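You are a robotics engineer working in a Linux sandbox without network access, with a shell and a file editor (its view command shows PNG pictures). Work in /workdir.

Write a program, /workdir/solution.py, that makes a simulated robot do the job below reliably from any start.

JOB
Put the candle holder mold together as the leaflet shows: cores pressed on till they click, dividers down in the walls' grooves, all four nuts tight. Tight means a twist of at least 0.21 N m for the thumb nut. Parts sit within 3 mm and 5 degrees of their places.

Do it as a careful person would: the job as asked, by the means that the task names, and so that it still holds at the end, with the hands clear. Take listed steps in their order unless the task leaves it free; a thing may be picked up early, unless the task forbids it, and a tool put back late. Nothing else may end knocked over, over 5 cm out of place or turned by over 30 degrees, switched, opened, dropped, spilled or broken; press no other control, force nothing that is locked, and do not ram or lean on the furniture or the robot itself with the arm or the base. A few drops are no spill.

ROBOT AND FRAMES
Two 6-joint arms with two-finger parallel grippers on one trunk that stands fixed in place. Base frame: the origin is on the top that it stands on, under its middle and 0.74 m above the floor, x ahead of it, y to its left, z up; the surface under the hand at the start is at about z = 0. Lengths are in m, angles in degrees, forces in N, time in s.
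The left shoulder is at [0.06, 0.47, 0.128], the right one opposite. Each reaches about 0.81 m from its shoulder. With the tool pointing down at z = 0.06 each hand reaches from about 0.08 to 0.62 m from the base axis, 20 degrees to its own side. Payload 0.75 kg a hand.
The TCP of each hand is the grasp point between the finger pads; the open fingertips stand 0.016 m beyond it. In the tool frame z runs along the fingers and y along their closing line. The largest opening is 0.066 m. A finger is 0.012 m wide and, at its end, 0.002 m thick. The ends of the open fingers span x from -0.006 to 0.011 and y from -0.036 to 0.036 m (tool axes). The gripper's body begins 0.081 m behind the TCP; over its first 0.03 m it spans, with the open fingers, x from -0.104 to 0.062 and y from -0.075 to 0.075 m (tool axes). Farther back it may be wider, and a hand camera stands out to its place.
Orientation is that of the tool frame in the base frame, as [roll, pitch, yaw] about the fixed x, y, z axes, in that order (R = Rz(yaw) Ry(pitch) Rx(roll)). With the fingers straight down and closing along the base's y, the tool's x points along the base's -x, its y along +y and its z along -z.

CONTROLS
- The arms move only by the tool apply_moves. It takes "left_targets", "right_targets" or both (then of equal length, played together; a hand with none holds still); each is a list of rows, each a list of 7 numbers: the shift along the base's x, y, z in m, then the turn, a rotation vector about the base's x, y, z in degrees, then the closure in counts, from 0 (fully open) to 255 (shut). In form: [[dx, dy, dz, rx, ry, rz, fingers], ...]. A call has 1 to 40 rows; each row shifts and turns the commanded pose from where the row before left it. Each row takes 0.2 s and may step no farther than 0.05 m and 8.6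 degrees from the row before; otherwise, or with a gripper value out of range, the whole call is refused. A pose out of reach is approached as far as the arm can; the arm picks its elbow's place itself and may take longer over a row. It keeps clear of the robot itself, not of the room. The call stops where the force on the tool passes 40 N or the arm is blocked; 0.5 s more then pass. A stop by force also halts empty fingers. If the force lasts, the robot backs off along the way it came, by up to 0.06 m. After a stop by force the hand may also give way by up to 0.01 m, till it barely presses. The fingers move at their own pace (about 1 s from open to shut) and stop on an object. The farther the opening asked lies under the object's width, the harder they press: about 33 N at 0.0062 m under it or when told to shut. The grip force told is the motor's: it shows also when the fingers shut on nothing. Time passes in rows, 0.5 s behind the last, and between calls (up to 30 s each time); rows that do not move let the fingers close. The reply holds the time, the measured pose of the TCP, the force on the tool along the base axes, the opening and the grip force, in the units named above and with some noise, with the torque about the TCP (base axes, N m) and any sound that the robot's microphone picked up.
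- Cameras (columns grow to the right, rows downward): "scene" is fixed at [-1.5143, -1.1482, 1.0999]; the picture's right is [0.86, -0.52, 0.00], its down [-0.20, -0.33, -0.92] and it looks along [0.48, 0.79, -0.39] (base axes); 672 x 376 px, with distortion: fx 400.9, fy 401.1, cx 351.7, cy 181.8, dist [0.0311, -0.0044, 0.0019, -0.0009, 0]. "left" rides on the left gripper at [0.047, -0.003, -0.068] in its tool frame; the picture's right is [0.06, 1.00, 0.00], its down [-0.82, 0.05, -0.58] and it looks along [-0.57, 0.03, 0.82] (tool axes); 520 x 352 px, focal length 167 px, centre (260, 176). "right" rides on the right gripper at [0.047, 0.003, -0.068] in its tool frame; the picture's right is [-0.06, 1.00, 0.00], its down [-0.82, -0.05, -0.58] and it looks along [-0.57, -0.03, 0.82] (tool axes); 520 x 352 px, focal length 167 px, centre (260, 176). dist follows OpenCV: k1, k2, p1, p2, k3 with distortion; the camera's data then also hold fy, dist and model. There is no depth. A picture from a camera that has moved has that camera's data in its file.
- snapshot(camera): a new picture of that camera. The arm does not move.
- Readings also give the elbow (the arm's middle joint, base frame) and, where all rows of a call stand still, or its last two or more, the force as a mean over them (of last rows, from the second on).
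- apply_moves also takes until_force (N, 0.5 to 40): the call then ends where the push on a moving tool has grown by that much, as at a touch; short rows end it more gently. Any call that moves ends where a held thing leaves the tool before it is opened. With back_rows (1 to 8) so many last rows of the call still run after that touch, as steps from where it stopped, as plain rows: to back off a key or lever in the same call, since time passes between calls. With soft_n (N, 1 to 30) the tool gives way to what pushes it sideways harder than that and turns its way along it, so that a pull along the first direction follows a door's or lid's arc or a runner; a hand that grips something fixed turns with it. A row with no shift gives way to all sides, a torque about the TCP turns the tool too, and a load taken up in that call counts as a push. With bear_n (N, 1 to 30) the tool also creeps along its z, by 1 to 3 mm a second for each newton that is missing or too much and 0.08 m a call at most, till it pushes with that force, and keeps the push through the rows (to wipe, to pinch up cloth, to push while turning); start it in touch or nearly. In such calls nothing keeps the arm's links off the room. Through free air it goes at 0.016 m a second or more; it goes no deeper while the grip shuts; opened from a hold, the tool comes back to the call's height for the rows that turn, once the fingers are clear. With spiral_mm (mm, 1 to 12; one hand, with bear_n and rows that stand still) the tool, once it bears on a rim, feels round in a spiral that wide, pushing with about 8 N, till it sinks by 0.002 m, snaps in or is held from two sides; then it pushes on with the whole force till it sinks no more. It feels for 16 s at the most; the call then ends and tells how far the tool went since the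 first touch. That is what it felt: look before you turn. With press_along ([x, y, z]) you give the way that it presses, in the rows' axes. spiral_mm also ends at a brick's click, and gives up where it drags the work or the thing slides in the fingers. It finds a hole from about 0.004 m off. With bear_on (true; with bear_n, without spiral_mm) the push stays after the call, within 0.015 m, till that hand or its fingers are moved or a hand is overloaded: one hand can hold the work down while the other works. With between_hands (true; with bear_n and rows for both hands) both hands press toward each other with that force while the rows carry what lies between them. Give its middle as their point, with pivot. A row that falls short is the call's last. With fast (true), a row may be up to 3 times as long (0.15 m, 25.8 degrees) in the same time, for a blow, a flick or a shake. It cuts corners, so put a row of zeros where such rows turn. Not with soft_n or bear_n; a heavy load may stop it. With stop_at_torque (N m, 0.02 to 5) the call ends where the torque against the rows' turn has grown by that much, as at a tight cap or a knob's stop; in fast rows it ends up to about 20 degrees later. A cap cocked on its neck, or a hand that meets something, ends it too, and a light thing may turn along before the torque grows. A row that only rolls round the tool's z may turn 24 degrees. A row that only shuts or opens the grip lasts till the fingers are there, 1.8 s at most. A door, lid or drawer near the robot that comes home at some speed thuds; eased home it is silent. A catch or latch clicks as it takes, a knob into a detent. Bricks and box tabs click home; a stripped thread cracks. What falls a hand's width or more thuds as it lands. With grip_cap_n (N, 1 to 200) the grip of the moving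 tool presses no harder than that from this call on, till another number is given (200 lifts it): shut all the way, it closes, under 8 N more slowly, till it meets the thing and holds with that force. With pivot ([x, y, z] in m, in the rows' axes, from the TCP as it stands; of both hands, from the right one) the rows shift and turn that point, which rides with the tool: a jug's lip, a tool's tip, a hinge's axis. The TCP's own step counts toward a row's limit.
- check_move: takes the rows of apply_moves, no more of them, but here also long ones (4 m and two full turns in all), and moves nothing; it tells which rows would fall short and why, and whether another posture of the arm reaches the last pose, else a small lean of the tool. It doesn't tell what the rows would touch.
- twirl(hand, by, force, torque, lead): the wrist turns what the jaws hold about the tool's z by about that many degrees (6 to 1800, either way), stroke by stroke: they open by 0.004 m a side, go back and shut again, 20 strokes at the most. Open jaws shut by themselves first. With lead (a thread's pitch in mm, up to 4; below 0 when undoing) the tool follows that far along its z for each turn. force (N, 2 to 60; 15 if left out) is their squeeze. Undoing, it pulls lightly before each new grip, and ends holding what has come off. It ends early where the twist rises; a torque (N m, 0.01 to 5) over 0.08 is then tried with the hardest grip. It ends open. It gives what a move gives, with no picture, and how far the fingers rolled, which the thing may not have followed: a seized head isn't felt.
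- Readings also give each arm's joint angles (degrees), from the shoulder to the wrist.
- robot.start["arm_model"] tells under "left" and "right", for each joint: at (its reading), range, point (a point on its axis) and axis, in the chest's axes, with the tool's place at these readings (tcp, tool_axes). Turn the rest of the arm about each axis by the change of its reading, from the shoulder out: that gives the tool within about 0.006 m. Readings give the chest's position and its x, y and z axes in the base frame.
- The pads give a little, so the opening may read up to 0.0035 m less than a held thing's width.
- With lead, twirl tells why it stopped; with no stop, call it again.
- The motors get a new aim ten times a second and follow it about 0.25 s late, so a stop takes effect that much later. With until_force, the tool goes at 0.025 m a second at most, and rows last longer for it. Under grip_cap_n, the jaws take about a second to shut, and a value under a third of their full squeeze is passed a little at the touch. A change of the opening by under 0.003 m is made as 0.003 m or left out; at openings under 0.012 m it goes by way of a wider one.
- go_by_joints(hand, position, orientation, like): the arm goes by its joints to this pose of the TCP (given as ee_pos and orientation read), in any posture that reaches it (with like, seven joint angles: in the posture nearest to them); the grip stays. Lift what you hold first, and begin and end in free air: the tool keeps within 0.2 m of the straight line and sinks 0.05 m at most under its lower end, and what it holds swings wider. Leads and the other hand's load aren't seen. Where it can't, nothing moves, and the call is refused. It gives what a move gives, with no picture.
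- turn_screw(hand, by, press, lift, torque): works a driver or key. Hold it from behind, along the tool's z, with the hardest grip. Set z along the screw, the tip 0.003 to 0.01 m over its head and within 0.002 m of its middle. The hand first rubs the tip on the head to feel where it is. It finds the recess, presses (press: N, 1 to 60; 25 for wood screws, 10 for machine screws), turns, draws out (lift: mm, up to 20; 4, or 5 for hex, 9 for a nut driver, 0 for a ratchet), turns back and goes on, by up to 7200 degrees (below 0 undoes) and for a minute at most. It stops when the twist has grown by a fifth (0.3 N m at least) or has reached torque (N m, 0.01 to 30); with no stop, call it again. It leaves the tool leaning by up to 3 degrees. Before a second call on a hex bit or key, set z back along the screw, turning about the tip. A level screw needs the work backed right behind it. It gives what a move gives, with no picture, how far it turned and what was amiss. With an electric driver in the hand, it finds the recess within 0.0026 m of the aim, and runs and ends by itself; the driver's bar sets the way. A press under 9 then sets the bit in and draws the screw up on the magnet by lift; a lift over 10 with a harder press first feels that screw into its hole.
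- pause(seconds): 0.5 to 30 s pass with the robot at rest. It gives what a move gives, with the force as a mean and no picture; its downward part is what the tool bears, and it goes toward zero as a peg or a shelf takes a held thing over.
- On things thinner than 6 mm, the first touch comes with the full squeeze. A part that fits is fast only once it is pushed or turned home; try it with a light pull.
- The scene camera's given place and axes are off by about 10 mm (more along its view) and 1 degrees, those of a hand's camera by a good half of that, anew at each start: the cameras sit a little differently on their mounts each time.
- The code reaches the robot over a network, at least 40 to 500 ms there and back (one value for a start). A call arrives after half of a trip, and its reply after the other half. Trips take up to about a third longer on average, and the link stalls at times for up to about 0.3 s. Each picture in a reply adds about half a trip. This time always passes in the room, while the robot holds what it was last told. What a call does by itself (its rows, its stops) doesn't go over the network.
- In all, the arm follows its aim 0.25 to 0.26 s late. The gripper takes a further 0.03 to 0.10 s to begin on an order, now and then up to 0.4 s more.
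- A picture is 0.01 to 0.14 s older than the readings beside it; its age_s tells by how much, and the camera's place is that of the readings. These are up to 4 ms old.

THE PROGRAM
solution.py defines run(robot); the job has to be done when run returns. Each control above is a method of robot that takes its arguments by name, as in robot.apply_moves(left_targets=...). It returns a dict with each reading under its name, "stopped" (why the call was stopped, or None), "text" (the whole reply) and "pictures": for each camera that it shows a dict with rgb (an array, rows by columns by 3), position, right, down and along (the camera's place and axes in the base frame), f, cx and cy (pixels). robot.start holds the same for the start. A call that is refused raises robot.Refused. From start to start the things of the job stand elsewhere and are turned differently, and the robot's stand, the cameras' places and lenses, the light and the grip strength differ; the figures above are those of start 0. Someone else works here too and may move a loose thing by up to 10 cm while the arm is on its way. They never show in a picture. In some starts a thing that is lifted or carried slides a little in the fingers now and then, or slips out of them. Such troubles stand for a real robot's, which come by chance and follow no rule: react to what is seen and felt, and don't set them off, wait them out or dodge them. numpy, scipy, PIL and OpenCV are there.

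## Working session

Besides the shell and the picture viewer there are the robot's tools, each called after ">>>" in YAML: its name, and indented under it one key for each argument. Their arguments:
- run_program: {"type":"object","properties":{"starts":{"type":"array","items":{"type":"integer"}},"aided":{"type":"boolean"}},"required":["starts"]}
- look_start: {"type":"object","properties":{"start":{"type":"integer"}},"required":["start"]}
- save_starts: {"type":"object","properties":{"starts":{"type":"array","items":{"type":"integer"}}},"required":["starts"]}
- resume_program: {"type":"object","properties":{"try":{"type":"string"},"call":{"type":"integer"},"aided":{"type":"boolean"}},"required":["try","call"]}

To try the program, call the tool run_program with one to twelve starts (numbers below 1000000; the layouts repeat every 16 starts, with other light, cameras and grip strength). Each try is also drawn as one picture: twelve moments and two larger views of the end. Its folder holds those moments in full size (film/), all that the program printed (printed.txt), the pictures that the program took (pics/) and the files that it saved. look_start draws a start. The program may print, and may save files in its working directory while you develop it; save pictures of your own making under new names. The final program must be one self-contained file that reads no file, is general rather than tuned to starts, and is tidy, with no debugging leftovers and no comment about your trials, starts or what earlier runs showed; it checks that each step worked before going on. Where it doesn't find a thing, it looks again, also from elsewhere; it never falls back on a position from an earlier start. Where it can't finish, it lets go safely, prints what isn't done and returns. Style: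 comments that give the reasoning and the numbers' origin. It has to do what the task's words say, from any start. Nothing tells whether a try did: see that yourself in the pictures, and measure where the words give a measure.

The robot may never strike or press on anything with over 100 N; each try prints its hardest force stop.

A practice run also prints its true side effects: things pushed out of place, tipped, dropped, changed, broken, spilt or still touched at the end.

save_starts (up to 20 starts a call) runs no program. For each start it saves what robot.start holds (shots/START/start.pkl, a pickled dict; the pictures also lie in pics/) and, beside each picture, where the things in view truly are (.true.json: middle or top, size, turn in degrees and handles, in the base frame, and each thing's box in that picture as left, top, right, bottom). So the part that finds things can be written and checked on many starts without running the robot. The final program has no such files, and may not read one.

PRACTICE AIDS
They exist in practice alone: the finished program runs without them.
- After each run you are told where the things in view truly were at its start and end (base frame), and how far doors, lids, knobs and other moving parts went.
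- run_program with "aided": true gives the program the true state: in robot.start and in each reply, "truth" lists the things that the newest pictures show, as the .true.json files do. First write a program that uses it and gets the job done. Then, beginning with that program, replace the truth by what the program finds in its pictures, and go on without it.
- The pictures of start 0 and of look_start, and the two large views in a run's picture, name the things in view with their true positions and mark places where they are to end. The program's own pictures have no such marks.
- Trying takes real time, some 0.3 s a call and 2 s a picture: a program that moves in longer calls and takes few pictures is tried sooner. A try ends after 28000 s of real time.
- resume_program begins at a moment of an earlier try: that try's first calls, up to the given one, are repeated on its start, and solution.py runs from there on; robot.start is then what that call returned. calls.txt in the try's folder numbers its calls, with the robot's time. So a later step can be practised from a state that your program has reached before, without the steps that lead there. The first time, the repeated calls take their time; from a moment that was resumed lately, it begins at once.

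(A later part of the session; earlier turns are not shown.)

```bash
cd /workdir && cat src/h_job.py
```

```text
# ------------------------------------------------------------------------- the job

# The height above its seat at which a part first meets its pin, studs or grooves,
ENTRY = {"core": PIN_TOP - PLATE_TOP, "wall": STUD_TOP - PLATE_TOP, "divider": SIZE["wall"][2],
         "nut": STUD_TOP - WALL_TOP}
# how far off it may be and still go in, and how far from its middle it is guided.
CAPTURE = {"core": 0.0011, "wall": 0.002, "divider": 0.0008, "nut": 0.002}
GUIDED_AT = {"core": 0.0, "wall": STUD_X, "divider": SIZE["divider"][0] / 2, "nut": 0.0}
NUT_START = 0.008   # above its seat, where a nut rests on the first turn of the thread
HANDOVER = (0.29, 0.0, 0.2)   # in easy reach of both arms, and well above the mold
FULL_GRIP = 200   # N; this lifts the cap
# The twist to be read at a tight nut: the 0.21 N m asked, 0.05 N m of friction in the wrist,
# and twice the reading's noise.
TIGHT = 0.32


class HoleSearch:
    """Where an opening may truly be, around where it is seen, given the places that missed it."""

    def __init__(self, capture):
        self.places = np.mgrid[-16:17, -16:17].reshape(2, -1).T * 0.00025
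        self.capture = capture
        self.belief = np.exp(-0.5 * np.sum(self.places ** 2, axis=1) / (0.7 * capture) ** 2)

    def hit(self, place):
        """The chance that a part coming down at this place goes in, for each place of the opening."""
        distance = np.linalg.norm(self.places - place, axis=-1)
        return 0.6 / (1 + (distance / self.capture) ** 4)

    def missed(self, place):
        self.belief *= 1 - self.hit(place)

    def best(self):
        return self.places[np.argmax(self.hit(self.places[:, None]) @ self.belief)]


class Hold:
    """A part in a hand, from picking it up to letting it go."""

    def __init__(self, bench, arm, part, grip):
        self.bench, self.arm, self.part, self.grip = bench, arm, part, grip
        self.held = inverse(grip)   # the part in the tool frame

    def goal(self, pose):
        return pose @ inverse(self.held)

    def follow(self):
        self.part.put(self.arm.tool @ self.held)

    def holds(self):
        """Whether the fingers are shut on the part's width; the pads give a little."""
        return self.arm.closure == 255 and -0.004 < self.arm.opening - self.part.size[1] < 0.0015

    def inspect(self, room):
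        """Open the fingers for the part, and look at it from close by."""
        self.arm.set_opening(self.part.size[1] + 2 * room)
        view = self.arm.look()
        # Half of the edges will do, as something of its own colour may lie behind it.
        found = self.bench.locate(view, self.part, share=0.45).good(share=0.45)
        keep(self.bench, view, 'above')  # DEV
        if not found:
            raise Trouble(f"the {self.part.kind} is not where it was")
        return view

    def pick_up(self, room):
        """Take the part from above.  Tells False if it turns out to lie the other way up."""
        part = self.part
        self.bench.travel(self.arm, self.goal(raised(part.pose, 0.045)))
        view = self.inspect(room)
        # A core's socket is at least 0.6 darker than its face; shadows are under 0.1.
        if part.kind == "core" and part.round and part.flipped != (darkness(part, [view], [(0, 0)]) > 0.35):
            part.flipped = not part.flipped
            log('FLIPPED core', part.flipped)  # DEV
            return False
        self.take(UP)
        return True

    def take(self, back):
        """Come to the part from the side `back`, and shut."""
        arm, part = self.arm, self.part
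        goal = self.goal(part.pose)
        arm.move(upright(*0.02 * back) @ goal)
        arm.move(goal, step=0.008, touching=part.lying)
        state(arm, 'at', goal)  # DEV
        if np.linalg.norm(arm.error(goal)) > 0.002:
            arm.move(goal, touching=part.lying)
            state(arm, 'again', goal)  # DEV
        if np.linalg.norm(arm.error(goal)) > 0.005:
            raise Trouble(f"something is in the way of the fingers at the {part.kind}")
        self.held = inverse(arm.tool) @ part.pose
        arm.set_opening(0, grip_cap_n=FULL_GRIP)
        state(arm, 'shut', goal)  # DEV
        if not self.holds():
            raise Trouble(f"the fingers did not close on the {part.kind}")
        self.follow()

    def hand_over(self):
        """Pass the part to the other hand, a quarter turn nearer to upright; returns the new Hold.

        One hand cannot roll a part that far, as its body would meet the table.  So each of the
        two tilts by half of the quarter turn, toward its own side."""
        bench, giver, part = self.bench, self.arm, self.part
        taker = next(arm for arm in bench.arms if arm is not giver)
        place = upright(*HANDOVER, 0 if taker.side == "left" else math.pi) @ frame(turn([45 * DEG, 0, 0]))
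        # On a round part the two hands' fingers cross: one pair has the faces, the other the rim.
        cross = upright(0, 0, 0, 90 * DEG * part.round)
        bench.travel(giver, self.goal(place @ cross), part)
        view = self.look()
        keep(bench, view, 'offer', part)  # DEV
        on_side = frame(turn([-90 * DEG, 0, 0]), part.size * [0, -0.5, 0.5])
        rolled = Part(part.kind, part.pose @ inverse(cross) @ on_side, lying=part.flipped)
        rolled.floor = None
        grips = [grip_pose(rolled, flip + 90 * DEG * rolled.round, lean, along)
                 for _, flip, lean, along in shared_grips([taker], rolled) if along * self.grip[0, 3] <= 0]
        grip = min(grips, key=lambda grip: abs(taker.joints_for(rolled.pose @ grip)[5]))
        hold, leaver, index = Hold(bench, taker, rolled, grip), taker, bench.loose.index(part)
        try:
            bench.loose[index] = rolled
            taker.move(*(hold.goal(rolled.pose) @ upright(0, 0, -back) for back in (0.15, 0.045)))
            hold.inspect(0.012)
            hold.take(-taker.tool[:3, 2])
            leaver, bench.busy = giver, taker
        finally:
            bench.loose[index] = rolled if leaver is giver else part
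            leaver.set_opening(leaver.opening + 2 * LEAVING)
            leaver.move(leaver.tool @ upright(0, 0, -0.04), step=0.01)
            leaver.move(leaver.tool @ upright(0, 0, -0.1), park_pose(leaver))
        return hold

    def look(self):
        """Measure how the part lies in the fingers.  It can slide and pivot between the pads only."""
        view, part = self.arm.look(), self.part
        slip = step_between(np.eye(4), self.held @ self.grip) * [1, 0, 1, 0, 1, 0]
        held = nudge(np.eye(4), slip) @ inverse(self.grip)
        # Its weight and the work push it up or down.  A round part is more apt to shift sideways,
        # and a long one to pivot.
        down = view.tool[2, :3] * [-1, 0, -1]
        shift, swing = (0.002, 1.5 * DEG) if part.kind in ROUND else (0.0007, 3 * DEG)
        covariance = np.diag(np.square([shift, 0.0003, shift, 0.3 * DEG, swing, 0.3 * DEG]))
        covariance[:3, :3] += 0.003 ** 2 * np.outer(down, down)
        lever = adjoint(inverse(held) @ upright(*PAD))

        def fit_from(slid, pivot):
            guess = view.tool @ frame(turn([0, pivot * DEG, 0]), PAD + slid * down) @ upright(*-PAD) @ held
            return Fit(part, [view], guess, lever @ covariance @ lever.T, (8, 4, 3, 2), self.bench.parts)
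        fit, share = fit_from(0, 0), 0.6
        if not fit.good(share=share):
            # It may have slid or pivoted far, but to believe that takes a better match.
            fits = [fit_from(slid, pivot) for slid in (0, 0.005, 0.01) for pivot in (0, -15, 15)]
            fit, share = max(fits, key=lambda fit: fit.matched * fit.share), 0.7
        log_fit('inhand', part, view.tool @ self.held, fit)  # DEV
        if fit.good(share=share):
            self.held = inverse(view.tool) @ fit.pose
        self.follow()
        return view

    def let_go(self):
        arm = self.arm
        arm.press(0)
        self.follow()
        arm.set_opening(self.part.size[1] + 2 * LEAVING)
        arm.move(aloft(arm.tool, hand_points(arm.opening)), step=0.012)

    def set_down(self, place):
        """Stand the part on the table, and see that it stays standing."""
        bench, arm, part = self.bench, self.arm, self.part
        bench.travel(arm, self.goal(raised(place, 0.025)), part)
        view = self.look()
        keep(bench, view, 'spot')  # DEV
        arm.move(self.goal(raised(place, -0.001)), step=0.004, touching=True)
        arm.press(5, self.held[:3, 3])
        self.follow()
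        state(arm, 'down', self.goal(place))  # DEV
        if part.pose[2, 3] > 0.005:
            raise Trouble(f"something lies where the {part.kind} was to stand")
        self.let_go()
        part.floor, view = 0.0, arm.look()
        if not bench.locate(view, part).good():
            raise Trouble(f"the {part.kind} does not stand where it was put")
        if part.kind == "wall" and not part.lying:
            face_grooves(part, [view])

    def put_aside(self):
        """Set the part down on the free spot that suits the present grip best."""
        part, obstacles = self.part, self.bench.obstacles(self.part, clutter=True)
        hand, load = hand_points(part.size[1] + 2 * COMING), carry(self.held, part.points())
        spots = [spot @ upright(0, 0, 0, spin) for spot in free_spots(part, obstacles)
                 for spin in part.spins()]
        costs = [stance_cost(self.arm, self.goal(spot), hand, load, obstacles) + gap(spot, part.pose)
                 + obstacles.crowding(carry(spot, part.points()), 0.04) for spot in spots]
        if min(costs, default=math.inf) == math.inf:
            raise Trouble(f"there is no room to put the {part.kind} down")
        self.set_down(spots[np.argmin(costs)])

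    def aim(self, seat, shift=0.001):
        """Measure the part and the mold in one picture; returns the part's place over its seat."""
        bench = self.bench
        view = self.look()
        fit = bench.locate(view, bench.plate, shift)
        if self.part.kind == "divider":
            bench.locate(view, bench.plate, 0.0005, bench.fitted("wall"))
        keep(bench, view, 'aim', self.part)  # DEV
        if fit.expected > 60 and fit.share < 0.3:
            raise Trouble("the mold is not where it was")
        return self.over(seat)

    def over(self, seat):
        """The part's level offset from its seat, and the height of its higher end."""
        self.follow()
        reach = GUIDED_AT[self.part.kind]
        ends = carry(inverse(self.bench.plate.pose @ seat) @ self.part.pose, [(reach, 0, 0), (-reach, 0, 0)])
        return ends[:, :2].mean(axis=0), ends[:, 2].max()

    def seat_goal(self, seat, offset, height):
        return self.goal(self.bench.plate.pose @ seat @ upright(*offset, height))

    def enter(self, seat):
        """Bring the part onto its pin, studs or grooves; where it lands on a rim, lift and try beside."""
        bench, arm, kind = self.bench, self.arm, self.part.kind
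        entry, search = ENTRY[kind], HoleSearch(CAPTURE[kind])
        bench.travel(arm, self.seat_goal(seat, (0, 0), TRAVEL_HEIGHT - seat[2, 3]), self.part)
        self.aim(seat, 0.004)
        # Coming in from the side keeps the first joint sliding; it would stick on a small correction.
        outward = self.part.pose[:3, 3] - arm.shoulder
        aside = upright(*np.cross(UP, outward) / np.linalg.norm(outward) * 0.005)
        misses = np.zeros(2)
        for attempt in range(10):
            # One miss may be chance or a skid on the rim; what keeps coming back is the arm's habit.
            offset = search.best()
            aim = offset - misses / (attempt + 1.5)
            arm.move(aside @ self.seat_goal(seat, aim, entry + 0.014), step=0.012)
            self.aim(seat)
            arm.move(self.seat_goal(seat, aim, entry + 0.007), self.seat_goal(seat, aim, entry - 0.007),
                     step=0.003, touching=True)
            log('  landed', kind, attempt, 'aim', aim * 1e3, 'at', self.over(seat)[0] * 1e3, round((self.over(seat)[1] - entry) * 1e3, 1))  # DEV
            landed, height = self.aim(seat)
            log('  seen', landed * 1e3, round((height - entry) * 1e3, 1))  # DEV
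            if height < entry - (0.002 if kind == "nut" else 0.003) and self.go_home(seat):
                return
            search.missed(offset)
            misses += np.clip(landed - aim, -0.004, 0.004)
            arm.move(self.seat_goal(seat, self.over(seat)[0], entry + 0.006), step=0.004, touching=True)
        raise Trouble(f"the {kind} does not go into its place")

    def go_home(self, seat):
        """Take a part that has entered all the way down; tells whether it got there."""
        arm, kind, middle = self.arm, self.part.kind, self.held[:3, 3]
        if kind == "nut":
            for force in (6, 10, 14):   # the stud's cone has to push the arm aside against its friction
                arm.press(force, middle)
                log('  nut at', force, self.over(seat))  # DEV
                if self.over(seat)[1] < ENTRY[kind] - 0.005:
                    return True
            return False
        if kind == "core":
            snaps = arm.snaps
            for force in range(6, 35, 4):   # it clicks at about 17 N, and friction takes up to 10 N
                arm.press(force, middle)
                log('  press', force, self.over(seat), arm.force)  # DEV
                if arm.snaps > snaps:
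                    return True
            arm.press(0)
            return False
        # Walls and dividers slide freely once both ends are in: go on for as long as they follow.
        height = self.over(seat)[1]
        while height > 0.005:
            below = max(height - 0.02, -0.001)
            arm.move(self.seat_goal(seat, self.over(seat)[0], below), step=0.004, touching=True)
            before, height = height, self.aim(seat)[1]
            log('  sunk', round(height * 1e3, 1), self.over(seat)[0] * 1e3, arm.force)  # DEV
            if height > before - 0.004:
                break
        if height > 0.012:
            return False
        arm.press(8 if height < 0.005 else 14, middle)   # this squares it if only one end is down
        return True

    def fit(self, seat):
        """Put the part in its seat, let go, and see that it sits there; tells whether it does."""
        bench, part = self.bench, self.part
        self.enter(seat)
        self.let_go()
        view = self.arm.look()
        mold_seen = bench.locate(view, bench.plate, 0.002).good()

        def fit_from(guess):
            return Fit(part, [view], guess, spread(0.002, 0.003, 1.5 * DEG, 1 * DEG), (6, 3, 2), bench.parts)
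        if part.kind == "nut":
            # Upside down it looks the same, but finds no thread and slides down to the wall.
            fit = fit_from(bench.plate.pose @ seat)
            if fit.good() and step_between(bench.plate.pose @ seat, fit.pose)[2] < NUT_START / 3:
                part.pose, part.floor, part.flipped = fit.pose, None, True
                log('FLIPPED nut')  # DEV
                return False
            seat = raised(seat, NUT_START)
        fit = fit_from(part.pose)
        log_fit('check', part, bench.plate.pose @ seat, fit)  # DEV
        keep(bench, view, 'done', part)  # DEV
        # Its place is held to about 1 mm by pin, studs or grooves, so a part is either in or well out.
        off = np.abs(step_between(bench.plate.pose @ seat, fit.pose)[:3]).max()
        if mold_seen and not (fit.good() and off < 0.0045):
            raise Trouble(f"the {part.kind} has not stayed in its place")
        part.seat = seat
        bench.loose.remove(part)
        bench.plate.riders.append(part)
        bench.plate.put(bench.plate.pose)
        return True


class Wrench:
    """A hand that turns a nut down its stud, stroke by stroke, with its last joint."""

    def __init__(self, bench, nut):
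        self.bench, self.nut = bench, nut
        self.opening = nut.size[1] + 2 * COMING
        obstacles, hand = bench.obstacles(nut), hand_points(self.opening)
        sweeps = []
        for arm in bench.arms:
            rolls = np.arange(-160, 161, 10) * DEG
            free = [stance_cost(arm, self.tool_at(arm, roll, 0), hand, hand, obstacles) < math.inf
                    and obstacles.gaps(carry(self.tool_at(arm, roll, 0), HAND_BODY)).min() > 0.012
                    for roll in rolls]
            for first in range(len(rolls)):
                count = (free[first:] + [False]).index(False)
                if count > 3:
                    span = rolls[[first, first + count - 1]]
                    reach = np.linalg.norm(arm.wrist(self.tool_at(arm, 0, 0)))
                    sweeps.append((min(span[1] - span[0], 240 * DEG) - 5 * reach, arm, span))
        if not sweeps:
            raise Trouble("no hand has room to turn the nut")
        _, self.arm, span = max(sweeps, key=lambda sweep: sweep[0])
        self.start, self.end = span[::self.arm.sense]   # clockwise, seen from above
        log('wrench', self.arm.side, self.start / DEG, self.end / DEG)  # DEV

    def tool_at(self, arm, roll, height):
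        """The upright tool on a nut that is this far above its seat, with the last joint at `roll`."""
        place = carry(self.bench.plate.pose, [*self.nut.seat[:2, 3], WALL_TOP + height + TIP_Z + 0.005])
        toward = place - arm.shoulder
        return tool_pose(place, math.atan2(toward[1], toward[0]) - arm.sense * roll)

    def roll(self, to, step, **options):
        arm = self.arm
        change = np.r_[0, 0, 0, 0, 0, to - arm.offsets[5] - arm.rest[5]]
        count = math.ceil(abs(change[5]) / step)
        arm.drive([arm.rest + change * (i + 1) / count for i in range(count)], **options)

    def look(self, shift):
        """Measure the mold, and how far above its seat the nut still is."""
        bench, nut = self.bench, self.nut
        view = self.arm.look()
        if not any(bench.locate(view, bench.plate, doubt).good() for doubt in (shift, 0.015)):
            raise Trouble("the mold is not where it was")
        fit = Fit(nut, [view], nut.pose, spread(0.001, 0.002, 0.3 * DEG, 0.1 * DEG), (5, 3, 2), bench.parts)
        log_fit('nut', nut, bench.plate.pose @ upright(*nut.seat[:2, 3], WALL_TOP), fit)  # DEV
        keep(bench, view, 'nut', nut)  # DEV
        if not fit.good(share=0.5):
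            rim = carry(inverse(view.camera) @ nut.pose, ring(nut.size * UP, 0.009, 12, "nut")[:, :3])
            column, row = np.clip(view.project(rim), 0, np.array(view.fingers.shape[::-1]) - 1).astype(int).T
            if not colour_mask(view, "nut")[row, column].any():
                bench.plate.riders.remove(nut)
                bench.lost.append(nut)
            raise Trouble("the nut does not sit on its stud")
        nut.seat[2, 3] = (inverse(bench.plate.pose) @ fit.pose)[2, 3]
        bench.plate.put(bench.plate.pose)
        return nut.seat[2, 3] - WALL_TOP

    def grip(self, height, force, shift=0.0):
        """Come down on the nut and shut; tells whether the pads hold it, clear of the wall."""
        arm = self.arm
        goal = self.tool_at(arm, self.start, np.clip(height - 0.0015, 0, 0.008)) @ upright(-shift, 0)
        arm.move(goal, step=0.004)
        for _ in range(2):
            if np.linalg.norm(arm.error(goal)) > 0.002:
                arm.move(raised(goal, 0.01), step=0.008)
                arm.move(goal, step=0.004)
        arm.set_opening(0, grip_cap_n=force)
        state(arm, 'gripped', goal)  # DEV
        tip = carry(inverse(self.bench.plate.pose) @ arm.tool, [0, 0, TIP_Z])
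        return abs(arm.opening - self.nut.size[1]) < 0.0015 and tip[2] > WALL_TOP + 0.0015

    def rise(self):
        """Let go, and swing back for the next stroke well above the wall."""
        arm = self.arm
        arm.set_opening(self.opening)
        arm.move(upright(0, 0, self.tool_at(arm, 0, 0.019)[2, 3] - arm.tool[2, 3]) @ arm.tool, step=0.008)
        self.roll(self.start, 22 * DEG)

    def run_down(self):
        """Quick strokes with a light grip, which slips before it could harm the thread."""
        arm, lowest, idle = self.arm, math.inf, 0
        while idle < 6:
            height = self.look(0.003)
            lowest, idle = (height, 0) if height < lowest - 0.0005 else (lowest, idle + 1)
            met = False
            if self.grip(height, 10):
                arm.press(4 if height > 0.006 else 1)   # the thread catches under a light push
                self.roll(self.end, (15 if height > 0.0025 else 5) * DEG, stop_at_torque=0.1)
                met = arm.reply["stopped"]
            state(arm, f'turned False {bool(met)} False {arm.reply[arm.side + "_ft_torque"]} {arm.joints[5] / DEG:.0f}')  # DEV
            self.rise()
            if met and self.look(0.003) < 0.0015:
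                return
        if lowest > 0.0015:
            raise Trouble("the nut does not run down its thread")

    def pull_tight(self):
        """Short strokes with the full grip, until two of them have met the twist of a tight nut.

        The pads slip over the nut's twelve corners soon after that, so no stroke can strip the
        thread.  They bite best with their middle, which lies 3 mm beside the wrist's axis."""
        arm, proofs = self.arm, 0
        for _ in range(8):
            self.look(0.006)
            twists = [0.0]
            if self.grip(0, FULL_GRIP, 0.003):
                for angle in np.arange(9, 37, 9) * DEG:
                    self.roll(self.start + arm.sense * angle, 4.5 * DEG)
                    twists.append(arm.reply[arm.side + "_ft_torque"][2])
            log('  twists', [round(t, 2) for t in twists])  # DEV
            self.rise()
            proofs += max(twists) >= TIGHT
            if proofs == 2 and self.look(0.006) < 0.0015:
                return
        raise Trouble("the nut does not get tight")

    def tighten(self):
        bench, arm = self.bench, self.arm
        bench.travel(arm, self.tool_at(arm, self.start, 0.025))
        arm.set_opening(self.opening)
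        self.run_down()
        self.pull_tight()
        self.nut.tight = True


class Job:
    """Takes the leaflet's steps in order, and starts a step afresh when it has gone wrong."""

    def __init__(self, robot):
        self.bench, self.hold = Bench(robot), None
        self.setbacks = 0   # since the last part went into its place

    def free_seats(self, kind):
        fitted = self.bench.fitted(kind) if self.bench.plate else []
        return [seat for seat in SEATS[kind] if all(gap(seat, part.seat) > 0.01 for part in fitted)]

    def slack_nuts(self):
        return [nut for nut in self.bench.fitted("nut") if not nut.tight] if self.bench.plate else []

    def to_do(self):
        return [kind for kind in SEATS if self.free_seats(kind)]

    def transfers(self, part, room, wary):
        """The ways to take a part to a free seat or, if it is upturned, to the other hand.

        Unless `wary`, the hand may brush other fallen parts."""
        bench, whim = self.bench, max(self.setbacks - 1, 0)
        brushed = [other for other in bench.loose if other.floor is None and not wary]
        obstacles = bench.obstacles(part, *brushed, clutter=wary)
        grips = all_grips(bench.arms, part)
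        source = stances(grips, part, part.pose, room, obstacles, whim)
        if not source:
            return []
        if part.upturned:
            return [Transfer(part, source, dict.fromkeys(shared_grips(bench.arms, part), (0.0, 0.0)), part.pose)]
        seats = self.free_seats(part.kind)
        if part.kind == "divider" and self.setbacks < 3:
            # Going from the near end on, none is carried along an open channel that it could fall into.
            seats = [min(seats, key=lambda seat: gap(bench.plate.pose @ seat, part.pose))]
        return [Transfer(part, source, stances(grips, part, bench.plate.pose @ seat, LEAVING, obstacles, whim), seat)
                for seat in seats]

    def plan(self, parts, room, wary):
        """The easiest of the parts' transfers, or else one to a spot from where that gets easy.

        Returns it, and whether it is the direct one."""
        transfers = [transfer for part in parts for transfer in self.transfers(part, room, wary)]
        # A fallen part goes first, as it may lie in the way of the others.
        transfers = [transfer for transfer in transfers if transfer.part.floor is None] or transfers
        if not transfers:
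            return None, False
        best = direct = min(transfers, key=lambda transfer: transfer.cost)
        cost, relay = direct.cost, 3.0   # what setting down and taking up again is worth in awkwardness
        if cost > 2 * relay:
            whole = min(transfers, key=lambda each: least_cost(each.source) + least_cost(each.target))
            part, obstacles = whole.part, self.bench.obstacles(whole.part, clutter=True)
            grips = [grip for table in (whole.source, whole.target) for grip in sorted(table, key=table.get)[:8]]
            for spot in free_spots(part, obstacles):
                there = stances(grips, part, spot, COMING, obstacles)
                first, second = Transfer(part, whole.source, there, spot), Transfer(part, there, whole.target, spot)
                if first.cost + second.cost + relay < cost:
                    best, cost = first, first.cost + second.cost + relay
        log('plan', best.part.kind, best.arm.side, 'direct' if best is direct else 'relay', round(cost, 1), 'from', best.part.pose[:2, 3] * 1e3, 'to', best.place[:2, 3] * 1e3, 'lean', round(math.asin(best.grip[0, 2]) / DEG), 'room', room) if cost < math.inf else 0  # DEV
        return (best if cost < math.inf else None), best is direct

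    def bring(self, kind):
        """Take a part of this kind to its seat, or one stage toward it; tells which."""
        bench = self.bench
        parts = [part for part in bench.loose if part.kind == kind]
        parts = [part for part in parts if bench.on_mold(part)] or parts   # or it would be built in
        for room, wary in ((COMING, True), (0.004, False)):
            transfer, direct = self.plan(parts, room, wary)
            if transfer:
                break
            # Where the fingers have no room, or have failed with little, the part needs more.
            if (not wary or self.setbacks > 2) and any(bench.shove(part) for part in parts):
                bench.take_stock()
                return False
        else:
            raise Trouble(f"no {kind} is in sight that a hand could bring to its place")
        part, seated = transfer.part, False
        part.put(part.pose @ upright(0, 0, 0, transfer.spin))
        self.hold = Hold(bench, transfer.arm, part, transfer.grip)
        if self.hold.pick_up(room):
            if not direct:
                self.hold.set_down(transfer.place)
            elif part.upturned:
                while self.hold.part.upturned:
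                    log('plan', kind, self.hold.arm.side, 'handover', room)  # DEV
                    self.hold = self.hold.hand_over()
                self.hold.put_aside()
            else:
                seated = self.hold.fit(transfer.place)
        self.hold = None
        return seated

    def free_hands(self):
        """Put down what is held, open the fingers and park the arms."""
        hold, self.hold = self.hold, None
        if hold and hold.arm.closure == 255:
            hold.follow()
            if hold.holds():
                with contextlib.suppress(Trouble):
                    hold.put_aside()
        arm = self.bench.busy
        if arm and arm.closure == 255:
            arm.set_opening(arm.opening + 2 * LEAVING)
        self.bench.park()

    def run(self):
        bench, trouble, stages = self.bench, None, 0
        while (self.to_do() or self.slack_nuts()) and self.setbacks < 7 and stages < 7:
            try:
                if not bench.plate:
                    bench.calibrate()
                elif trouble:
                    self.free_hands()
                    bench.take_stock()
                trouble = None
                if self.slack_nuts():
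                    Wrench(bench, self.slack_nuts()[0]).tighten()
                elif not self.bring(self.to_do()[0]):
                    stages += 1
                    continue
                self.setbacks = stages = 0
            except Trouble as setback:
                log('TROUBLE', setback)  # DEV
                trouble, self.setbacks = setback, self.setbacks + 1
        with contextlib.suppress(Trouble):
            self.free_hands()
        self.report(trouble)

    def report(self, trouble):
        left = [f"{len(self.free_seats(kind))} {kind}(s) not fitted" for kind in self.to_do()]
        left += ["a nut not tight" for _ in self.slack_nuts()]
        print(f"Not done: {', '.join(left)}.  Last trouble: {trouble}." if left else
              "The mold is together, and all four nuts are tight.")


def run(robot):
    Job(robot).run()
```

```bash
cd /workdir && cat src/f_plan.py src/g_bench.py
```

```text
# ------------------------------------------------------------------------ planning

# The hand behind the fingers, in the tool frame: rail, camera, motor box and wrist.
HAND_BODY = np.concatenate([lattice((-0.03, 0.03), (-0.08, 0.08), (-0.115, -0.07)),
                            lattice((0.03, 0.065), (-0.015, 0.015), (-0.095, -0.065)),
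                            lattice((-0.12, -0.04), (-0.033, 0.033), (-0.15, -0.095)),
                            lattice((-0.04, 0.04), (-0.04, 0.04), (-0.22, -0.16))])
# The table, then the robot itself: the mast's foot, joint and column, and the arms' bases.
FIXTURES = [(upright(0.3, 0, -0.058), np.array([1, 1, 0.05]), False),
            (upright(0, 0, 0.02), np.array([0.056, 0.056, 0.025]), True),
            (upright(0, 0, 0.08), np.array([0.044, 0.044, 0.035]), True),
            (frame(turn([0, -12 * DEG, 0]), (-0.04, 0, 0.3)), np.array([0.022, 0.022, 0.2]), True),
            (upright(0.06, 0.47, 0.09), np.array([0.065, 0.065, 0.09]), True),
            (upright(0.06, -0.47, 0.09), np.array([0.065, 0.065, 0.09]), True)]
TRAVEL_HEIGHT = STUD_TOP + 0.022   # of the lowest point of the hand and its load

PAD = np.array([0.002, 0, 0.011])   # where the finger pads press, in the tool frame
# The pads' height on each part: the fingertips then clear the table, the rack and the cores.
PAD_HEIGHT = {"core": 0.009, "nut": 0.008, "wall": 0.027, "divider": 0.028}
# At a lying divider the tips touch its floor.
LYING_PAD_HEIGHT = {"core": 0.025, "nut": 0.017, "wall": 0.010, "divider": 0.0045}
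# The room between a part and each finger while the hand comes to it, and while it leaves.
COMING, LEAVING = 0.009, 0.005
LEANS = np.array([0, -10, 10, -18, 18, -25, 25, -32, 32]) * DEG
# Two hands on one wall or divider lean away from each other, each this far from its middle.
SHARED_LEANS, SHARED_SHIFT = LEANS[5:7], 0.013
# A part is shoved with two fingertips this far apart, which come down this far behind it.
SHOVE_OPENING, SHOVE_RUN = 0.014, 0.02


def hand_points(opening, touching=False):
    """Points all over the hand; without the last 5 mm of the fingers if those may be `touching`."""
    heights = (0.005 * touching, 0.008, 0.016, 0.028, 0.042, 0.06)
    fingers = [(x, s * y, TIP_Z - h) for h in heights for s in (-1, 1)
               for x in np.linspace(-0.004 - 0.33 * h, 0.010 + 0.2 * h, 3)
               for y in (opening / 2, opening / 2 + 0.003 + 0.43 * h)]
    return np.r_[fingers, HAND_BODY]


def aloft(pose, points):
    """The pose raised until these points of it pass over everything on the table."""
    return raised(pose, max(0.0, TRAVEL_HEIGHT - carry(pose, points)[:, 2].min()))


def grip_pose(part, flip, lean, along):
    """The tool in a part's frame.  It can lean only about the line on which the fingers close."""
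    height = (LYING_PAD_HEIGHT if part.lying else PAD_HEIGHT)[part.kind] + 0.003 * abs(math.sin(lean))
    pad = PAD * [part.kind != "nut" or part.lying, 1, 1]   # a nut lies on the wrist's axis
    return tool_pose((along, 0, height), flip, lean) @ upright(*-pad)


def all_grips(arms, part):
    """The ways to hold a part: arm, flip, lean and shift along it.  A fallen one may need the shift."""
    flips = (0.0, math.pi) if part.lying or part.kind == "wall" else (0.0,)
    shifts = {"wall": 1, "divider": 2}.get(part.kind, 0) * (part.lying or part.floor is None)
    return list(itertools.product(arms, flips, LEANS, np.arange(-shifts, shifts + 1) * SHARED_SHIFT))


def shared_grips(arms, part):
    """The grips that leave room on a part for the other hand."""
    leans = LEANS[:1] if part.kind in ROUND else SHARED_LEANS
    return [(arm, flip, lean, -SHARED_SHIFT * np.sign(lean * math.cos(flip)))
            for arm, flip, lean in itertools.product(arms, (0.0, math.pi), leans)]


class Obstacles:
    def __init__(self, solids):
        self.into = np.array([inverse(pose)[:3] for pose, _, _ in solids])
        self.half = np.array([half for _, half, _ in solids])[:, :, None]
        self.round = np.array([round_ for _, _, round_ in solids])

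    def gaps(self, points):
        """The distance from each solid to the nearest of the points."""
        local = np.abs(self.into[:, :, :3] @ points.T + self.into[:, :, 3:])
        local[self.round, 0] = np.hypot(local[self.round, 0], local[self.round, 1])
        local[self.round, 1] = 0
        return np.sqrt(np.sum(np.maximum(local - self.half, 0) ** 2, axis=1).min(axis=1))

    def crowding(self, points, margin=0.014):
        """0 where all is farther off than the margin, and 1 for each solid that is touched."""
        return np.sum(np.maximum(1 - self.gaps(points) / margin, 0) ** 2)


def stance_cost(arm, tool, hand, load, obstacles):
    """How awkward a tool pose is: stretched, folded, twisted or hemmed in.  Infinite if impossible."""
    high = aloft(tool, load)
    if not (arm.reaches(high) and arm.reaches(tool)):
        return math.inf
    points = carry(tool, hand)
    if obstacles.gaps(points).min() < 0.002:
        return math.inf
    reach, roll = np.linalg.norm(arm.wrist(high)), abs(arm.joints_for(tool)[5])
    return ((max(reach - 0.55, 0) / 0.05) ** 2 + (max(0.24 - reach, 0) / 0.08) ** 2
            + 0.2 * (roll / JOINT_HIGH[5]) ** 2 + 4 * obstacles.crowding(points))


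def stances(grips, part, pose, room, obstacles, whim=0.0):
    """For each grip, the least cost of holding the part at this pose, and the spin for it.

    A `whim` adds that much chance to the costs, so that what has failed is tried another way."""
    table, hand = {}, hand_points(part.size[1] + 2 * room, touching=part.lying)
    for arm, flip, lean, along in grips:
        grip = grip_pose(part, flip, lean, along)
        load = carry(inverse(grip), part.points())
        cost, spin = min((stance_cost(arm, pose @ upright(0, 0, 0, spin) @ grip, hand, load, obstacles)
                          + whim * random.random(), spin) for spin in part.spins())
        # Leaning forward lowers the camera, which then judges places less well.
        cost += (lean / (20 * DEG)) ** 2 * (0.6 if lean > 0 else 0.3) + (along / 0.02) ** 2
        if cost < math.inf:
            table[arm, flip, lean, along] = cost, spin
    return table


def least_cost(table):
    return min((cost for cost, _ in table.values()), default=math.inf)


class Transfer:
    """The cheapest way for one hand to take a part from one table of stances to another."""

    def __init__(self, part, source, target, place):
        self.part, self.source, self.target, self.cost = part, source, target, math.inf
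        for key in source:
            if key in target and source[key][0] + target[key][0] < self.cost:
                self.cost, self.arm = source[key][0] + target[key][0], key[0]
                self.grip, self.spin = grip_pose(part, *key[1:]), source[key][1]
                self.place = place @ upright(0, 0, 0, target[key][1])


def free_spots(part, obstacles):
    """Poses on the bare table between the arms where the part could stand for a while."""
    yaws = np.arange(8 if part.lying else {"wall": 8, "divider": 4}.get(part.kind, 1)) * 45 * DEG
    spots = [upright(x, y, 0, yaw) for x in np.arange(0.12, 0.45, 0.035)
             for y in np.arange(-0.315, 0.32, 0.035) for yaw in yaws]
    points = part.points()
    # Farther out lie the finished mosaic pieces and the tools, which are not mapped.
    return [spot for spot in spots if np.abs(carry(spot, points)[:, 1]).max() < 0.36
            and obstacles.gaps(carry(spot, points))[1:].min() > 0.018]


def plan_shove(arms, part, obstacles):
    """The best straight push that takes a part out into the open: the arm, and its first and last pose."""
    # The fingertips and the part may graze what it lies on, and what its rim grazes will guide it.
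    hand, points = hand_points(SHOVE_OPENING) - 0.003 * UP, carry(part.pose, part.points())
    middle, now, pushes = part.middle(), obstacles.crowding(points, 0.03), []
    inside = middle + 0.7 * (points - middle) + 0.003 * UP
    for angle, aside, flip, lean, arm in itertools.product(
            np.arange(0, 360, 6) * DEG, (0, -0.3, 0.3), np.arange(4) * 90 * DEG, (0, -18 * DEG, 18 * DEG), arms):
        heading = yaw_of(part.pose) + angle
        way = np.array([math.cos(heading), math.sin(heading), 0])
        tips = carry(part.pose, part.size * [0, aside, 0.5]) - 0.0015 * UP
        tips += way * (np.min((points - tips) @ way) - SHOVE_RUN)
        start = tool_pose(tips, heading + flip, lean) @ upright(0, 0, -TIP_Z)
        # With both tips square to the middle of one of its sides, a part does not turn away.
        strain = (stance_cost(arm, start, hand, hand, obstacles)
                  + 2 * abs(math.sin(2 * angle)) + 2 * abs(math.sin(flip)) + 3 * abs(aside) + abs(lean))
        for length in np.arange(0.005, 0.24, 0.005):
            end = upright(*way * (length + SHOVE_RUN - TIP_X[1])) @ start
            if (strain == math.inf or obstacles.gaps(inside + way * length).min() == 0
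                    or stance_cost(arm, end, hand, hand, obstacles) == math.inf):
                break
            crowding = obstacles.crowding(points + way * length, 0.03)
            if crowding < now - 0.2:
                pushes.append((strain + 10 * (crowding + length), arm, start, end))
    return min(pushes, key=lambda push: push[0])[1:] if pushes else None


def route(arm, goal, points, obstacles):
    """Way points to a goal: up, across and down; by way of the open middle if turning needs room."""
    start, end = aloft(arm.tool, points), aloft(goal, points)
    ways = [[start, end]]
    for x, y in ((0.27, 0.12), (0.27, 0.22), (0.27, 0.33), (0.2, 0.25)):
        hubs = [frame(pose[:3, :3], (x, -y * arm.sense, pose[2, 3])) for pose in (start, end)]
        if all(arm.reaches(hub, 0) for hub in hubs):
            ways.append([start, *hubs, end])

    def cost(way):
        track = arm.track(way, 0.03)[len(arm.track(way[:1], 0.03)):]
        tools = [arm.forward(joints + arm.offsets)[0] for joints in track]
        return sum(0.002 + 0.05 * (not arm.reaches(tool, 0)) + obstacles.crowding(carry(tool, points), 0.02)
                   for tool in tools)
    return min(ways, key=cost) + [goal]


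# ----------------------------------------------------------- keeping track of things

class Bench:
    """The arms, and what is known of the things on the table."""

    def __init__(self, robot):
        self.arms = [Arm(robot, side) for side in ("left", "right")]
        self.plate, self.loose, self.leaflet, self.rack = None, [], [], []
        self.lost = []     # parts that are missing, each where it was last seen
        self.busy = None   # the arm that is out of its parking place
        self.rounds = 0    # how often the table has been surveyed

    @property
    def parts(self):
        return [self.plate, *self.plate.riders, *self.loose]

    def fitted(self, *kinds):
        return [rider for rider in self.plate.riders if rider.kind in kinds]

    def missing(self, kind):
        return COUNT[kind] - sum(part.kind == kind for part in self.parts)

    def on_mold(self, part):
        points = carry(inverse(self.plate.pose) @ part.pose, part.points())
        return np.any(np.all(np.abs(points[:, :2]) < self.plate.size[:2] / 2 - 0.01, axis=1))

    def obstacles(self, *but, clutter=False):
        solids = FIXTURES + self.leaflet + self.rack + solids_of(self.parts, *but)
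        if clutter:
            # Clear cups, hard to see and 0.11 m high, may stand beyond the farthest part.
            edge = max([0.525] + [part.pose[0, 3] + 0.06 for part in self.loose])
            solids.append((upright(edge + 0.2, 0, 0.05), np.array([0.2, 0.7, 0.06]), False))
        return Obstacles(solids)

    def travel(self, arm, goal, load=None):
        """Take the hand to a pose over the top of everything, once the other hand has made way."""
        if self.busy is not arm:
            self.park()
        self.busy, points = arm, hand_points(FULL_OPENING)
        if load:
            points = np.r_[points, carry(inverse(arm.tool) @ load.pose, load.points())]
        arm.move(*route(arm, goal, points, self.obstacles(load)), step=0.016 if load else 0.03)

    def park(self):
        if self.busy:
            self.travel(self.busy, park_pose(self.busy))
        self.busy = None

    def survey(self):
        self.rounds += 1
        return [view for arm in self.arms for view in survey(arm, self.rounds - 1)]

    def calibrate(self):
        """Find the cameras on the hands, the joints' offsets, and everything on the table."""
        for arm in self.arms:
            arm.move(park_pose(arm))
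        views = self.survey()
        for arm in self.arms:
            own = [view for view in views if view.arm is arm]
            balance_colours(arm, own)
            find_mount(arm, own)
        plate = rough_plate(views)
        for arm in self.arms:
            views += calibration_views(arm, plate)
            on_mount = step_between(arm.nominal_mount, arm.mount)
            arm.relate_camera()
            arm.mount = nudge(arm.nominal_mount, on_mount)
        for view in views:
            view.update()
        calibrate_on_plate(self.arms, views, plate)
        self.plate = plate
        # The parts that a first search finds sharpen the calibration for the second.
        for _ in range(2):
            self.find_loose(views)
            refine_calibration(self.arms, views, self.parts, (3, 2))
        self.leaflet = find_leaflet(views)
        # The rack is a block 0.018 m high with a slot every 0.036 m.
        self.rack = [(part.pose @ upright(0, 0, 0.003), np.array([0.031, 0.018, 0.009]), False)
                     for part in self.loose if part.floor == RACK_FLOOR]
        log_truth(self)  # DEV

    def find_loose(self, views):
        """List the parts that stand upright on the table or in the rack."""
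        self.loose = []
        for kind in ("wall", "core", "nut", "divider"):
            floors = (RACK_FLOOR, 0.0) if kind == "divider" else (0.0,)
            for part in [part for floor in floors for part in detect(kind, views, self.parts, floor)]:
                part.floor = min(floors, key=lambda floor: abs(floor - part.pose[2, 3]))
                if (self.missing(kind) and abs(part.pose[2, 3] - part.floor) < 0.004
                        and not self.knows(part)):
                    part.put(part.level_pose())
                    self.loose.append(part)
        log('loose', [(p.kind, (p.pose[:3, 3] * 1e3).round().tolist()) for p in self.loose])  # DEV

    def knows(self, part):
        return any(other.kind == part.kind and np.linalg.norm(other.middle() - part.middle()) < 0.02
                   for other in self.parts)

    def find_mold(self, views):
        """Try the plate where it was, where its colour is, and under any wall at a fitted one's height."""
        def likely(kind, height):
            evidence = from_above(colour_evidence(views, kind), height, 2)
            return [pose for _, pose in best_matches(evidence, SIZE[kind], False, COUNT[kind], 0.1)]
        before, fits = self.plate.level_pose(), []
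        under_walls = [wall @ upright(0, s * STUD_Y) for wall in likely("wall", WALL_TOP) for s in (-1, 1)]
        for guess in [before] + likely("plate", PLATE_TOP) + under_walls:
            if guess[:3, 0] @ before[:3, 0] < 0:
                guess = guess @ upright(0, 0, 0, math.pi)
            self.plate.put(guess)
            fits.append(Fit(self.plate, views, guess, spread(0.01, 0.001, 0.1 * DEG, 3 * DEG), (8, 4, 2),
                            self.plate.riders, [self.plate] + self.fitted("core", "wall")))
        best = max(fits, key=lambda fit: fit.matched * fit.share)
        found = best.good(100, 0.5)
        self.plate.put(best.pose if found else before)
        log('find_mold', [(f.matched, f.expected) for f in fits], best.pose[:2, 3] * 1e3)  # DEV
        if not found:
            raise Trouble("the mold is not in sight")

    def look_around(self, place):
        """Near pictures of a place from all sides that the nearer arm can get to."""
        arm = min(self.arms, key=lambda arm: np.linalg.norm(place - arm.shoulder))
        views, hand, obstacles = [], hand_points(FULL_OPENING), self.obstacles()
        for posture in POSTURES:
            pose = viewpoint(arm, place, *posture)
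            if stance_cost(arm, pose, hand, hand, obstacles) < 3:
                self.travel(arm, pose)
                views.append(arm.look())
        return views

    def take_stock(self):
        """Look over the whole table anew, and closely wherever a part that is missing was last."""
        self.park()
        views, before = self.survey(), self.loose + self.lost
        self.find_mold(views)
        self.find_loose(views)
        self.lost = [part for part in before if self.missing(part.kind) and not self.knows(part)]
        for kind in SEATS:   # a part that has never been seen is sought from the mold outward
            if self.missing(kind) > sum(part.kind == kind for part in self.lost):
                self.lost.append(Part(kind, self.plate.pose))
        for part in list(self.lost):
            if self.missing(part.kind):
                views += self.look_around(part.middle())
                found = detect_fallen(part, views, self.parts)
                log('fallen', part.kind, found and (found.lying, found.middle() * 1e3, round(tilt_of(found.pose) / DEG), round(yaw_of(found.pose) / DEG)))  # DEV
                if found:
                    self.loose.append(found)
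                    self.lost.remove(part)
        log_truth(self)  # DEV

    def shove(self, part):
        """Push a part that lies hemmed in out into the open; tells whether there was a way."""
        push = plan_shove(self.arms, part, self.obstacles(part, clutter=True))
        log('plan shove', part.kind, push and (push[0].side, push[1][:3, 3] * 1e3, push[2][:3, 3] * 1e3))  # DEV
        if push:
            arm, start, end = push
            self.travel(arm, raised(start, 0.045))
            arm.set_opening(SHOVE_OPENING)
            for goal in (start, end):
                arm.move(goal, step=0.005, touching=True, until_force=12)
            state(arm, 'shoved', end)  # DEV
            keep(self, arm.look(), 'shoved')  # DEV
            part.put(upright(*end[:3, 3] - start[:3, 3]) @ part.pose)
        return push is not None

    def locate(self, view, part, shift=0.004, members=None, share=0.6):
        """Correct a part's place by a near view, in which it is known to about `shift`."""
        if part is self.plate and not members:
            members = [part] + self.fitted("core", "wall")
        if part.floor is None:
            guess, covariance = part.pose, spread(shift, shift / 2, 2 * DEG, 2 * DEG)
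        else:
            guess, covariance = part.level_pose(), spread(shift, 0.0005, 0.05 * DEG, shift / 0.2)
        fit = Fit(part, [view], guess, covariance + camera_doubt(view, guess, 0.0005, 0.15 * DEG),
                  (10, 5, 3, 2) if shift > 0.002 else (4, 3, 2), self.parts, members)
        log_fit('locate', part, guess, fit)  # DEV
        if fit.good(share=share):
            part.put(fit.pose)
        return fit
```

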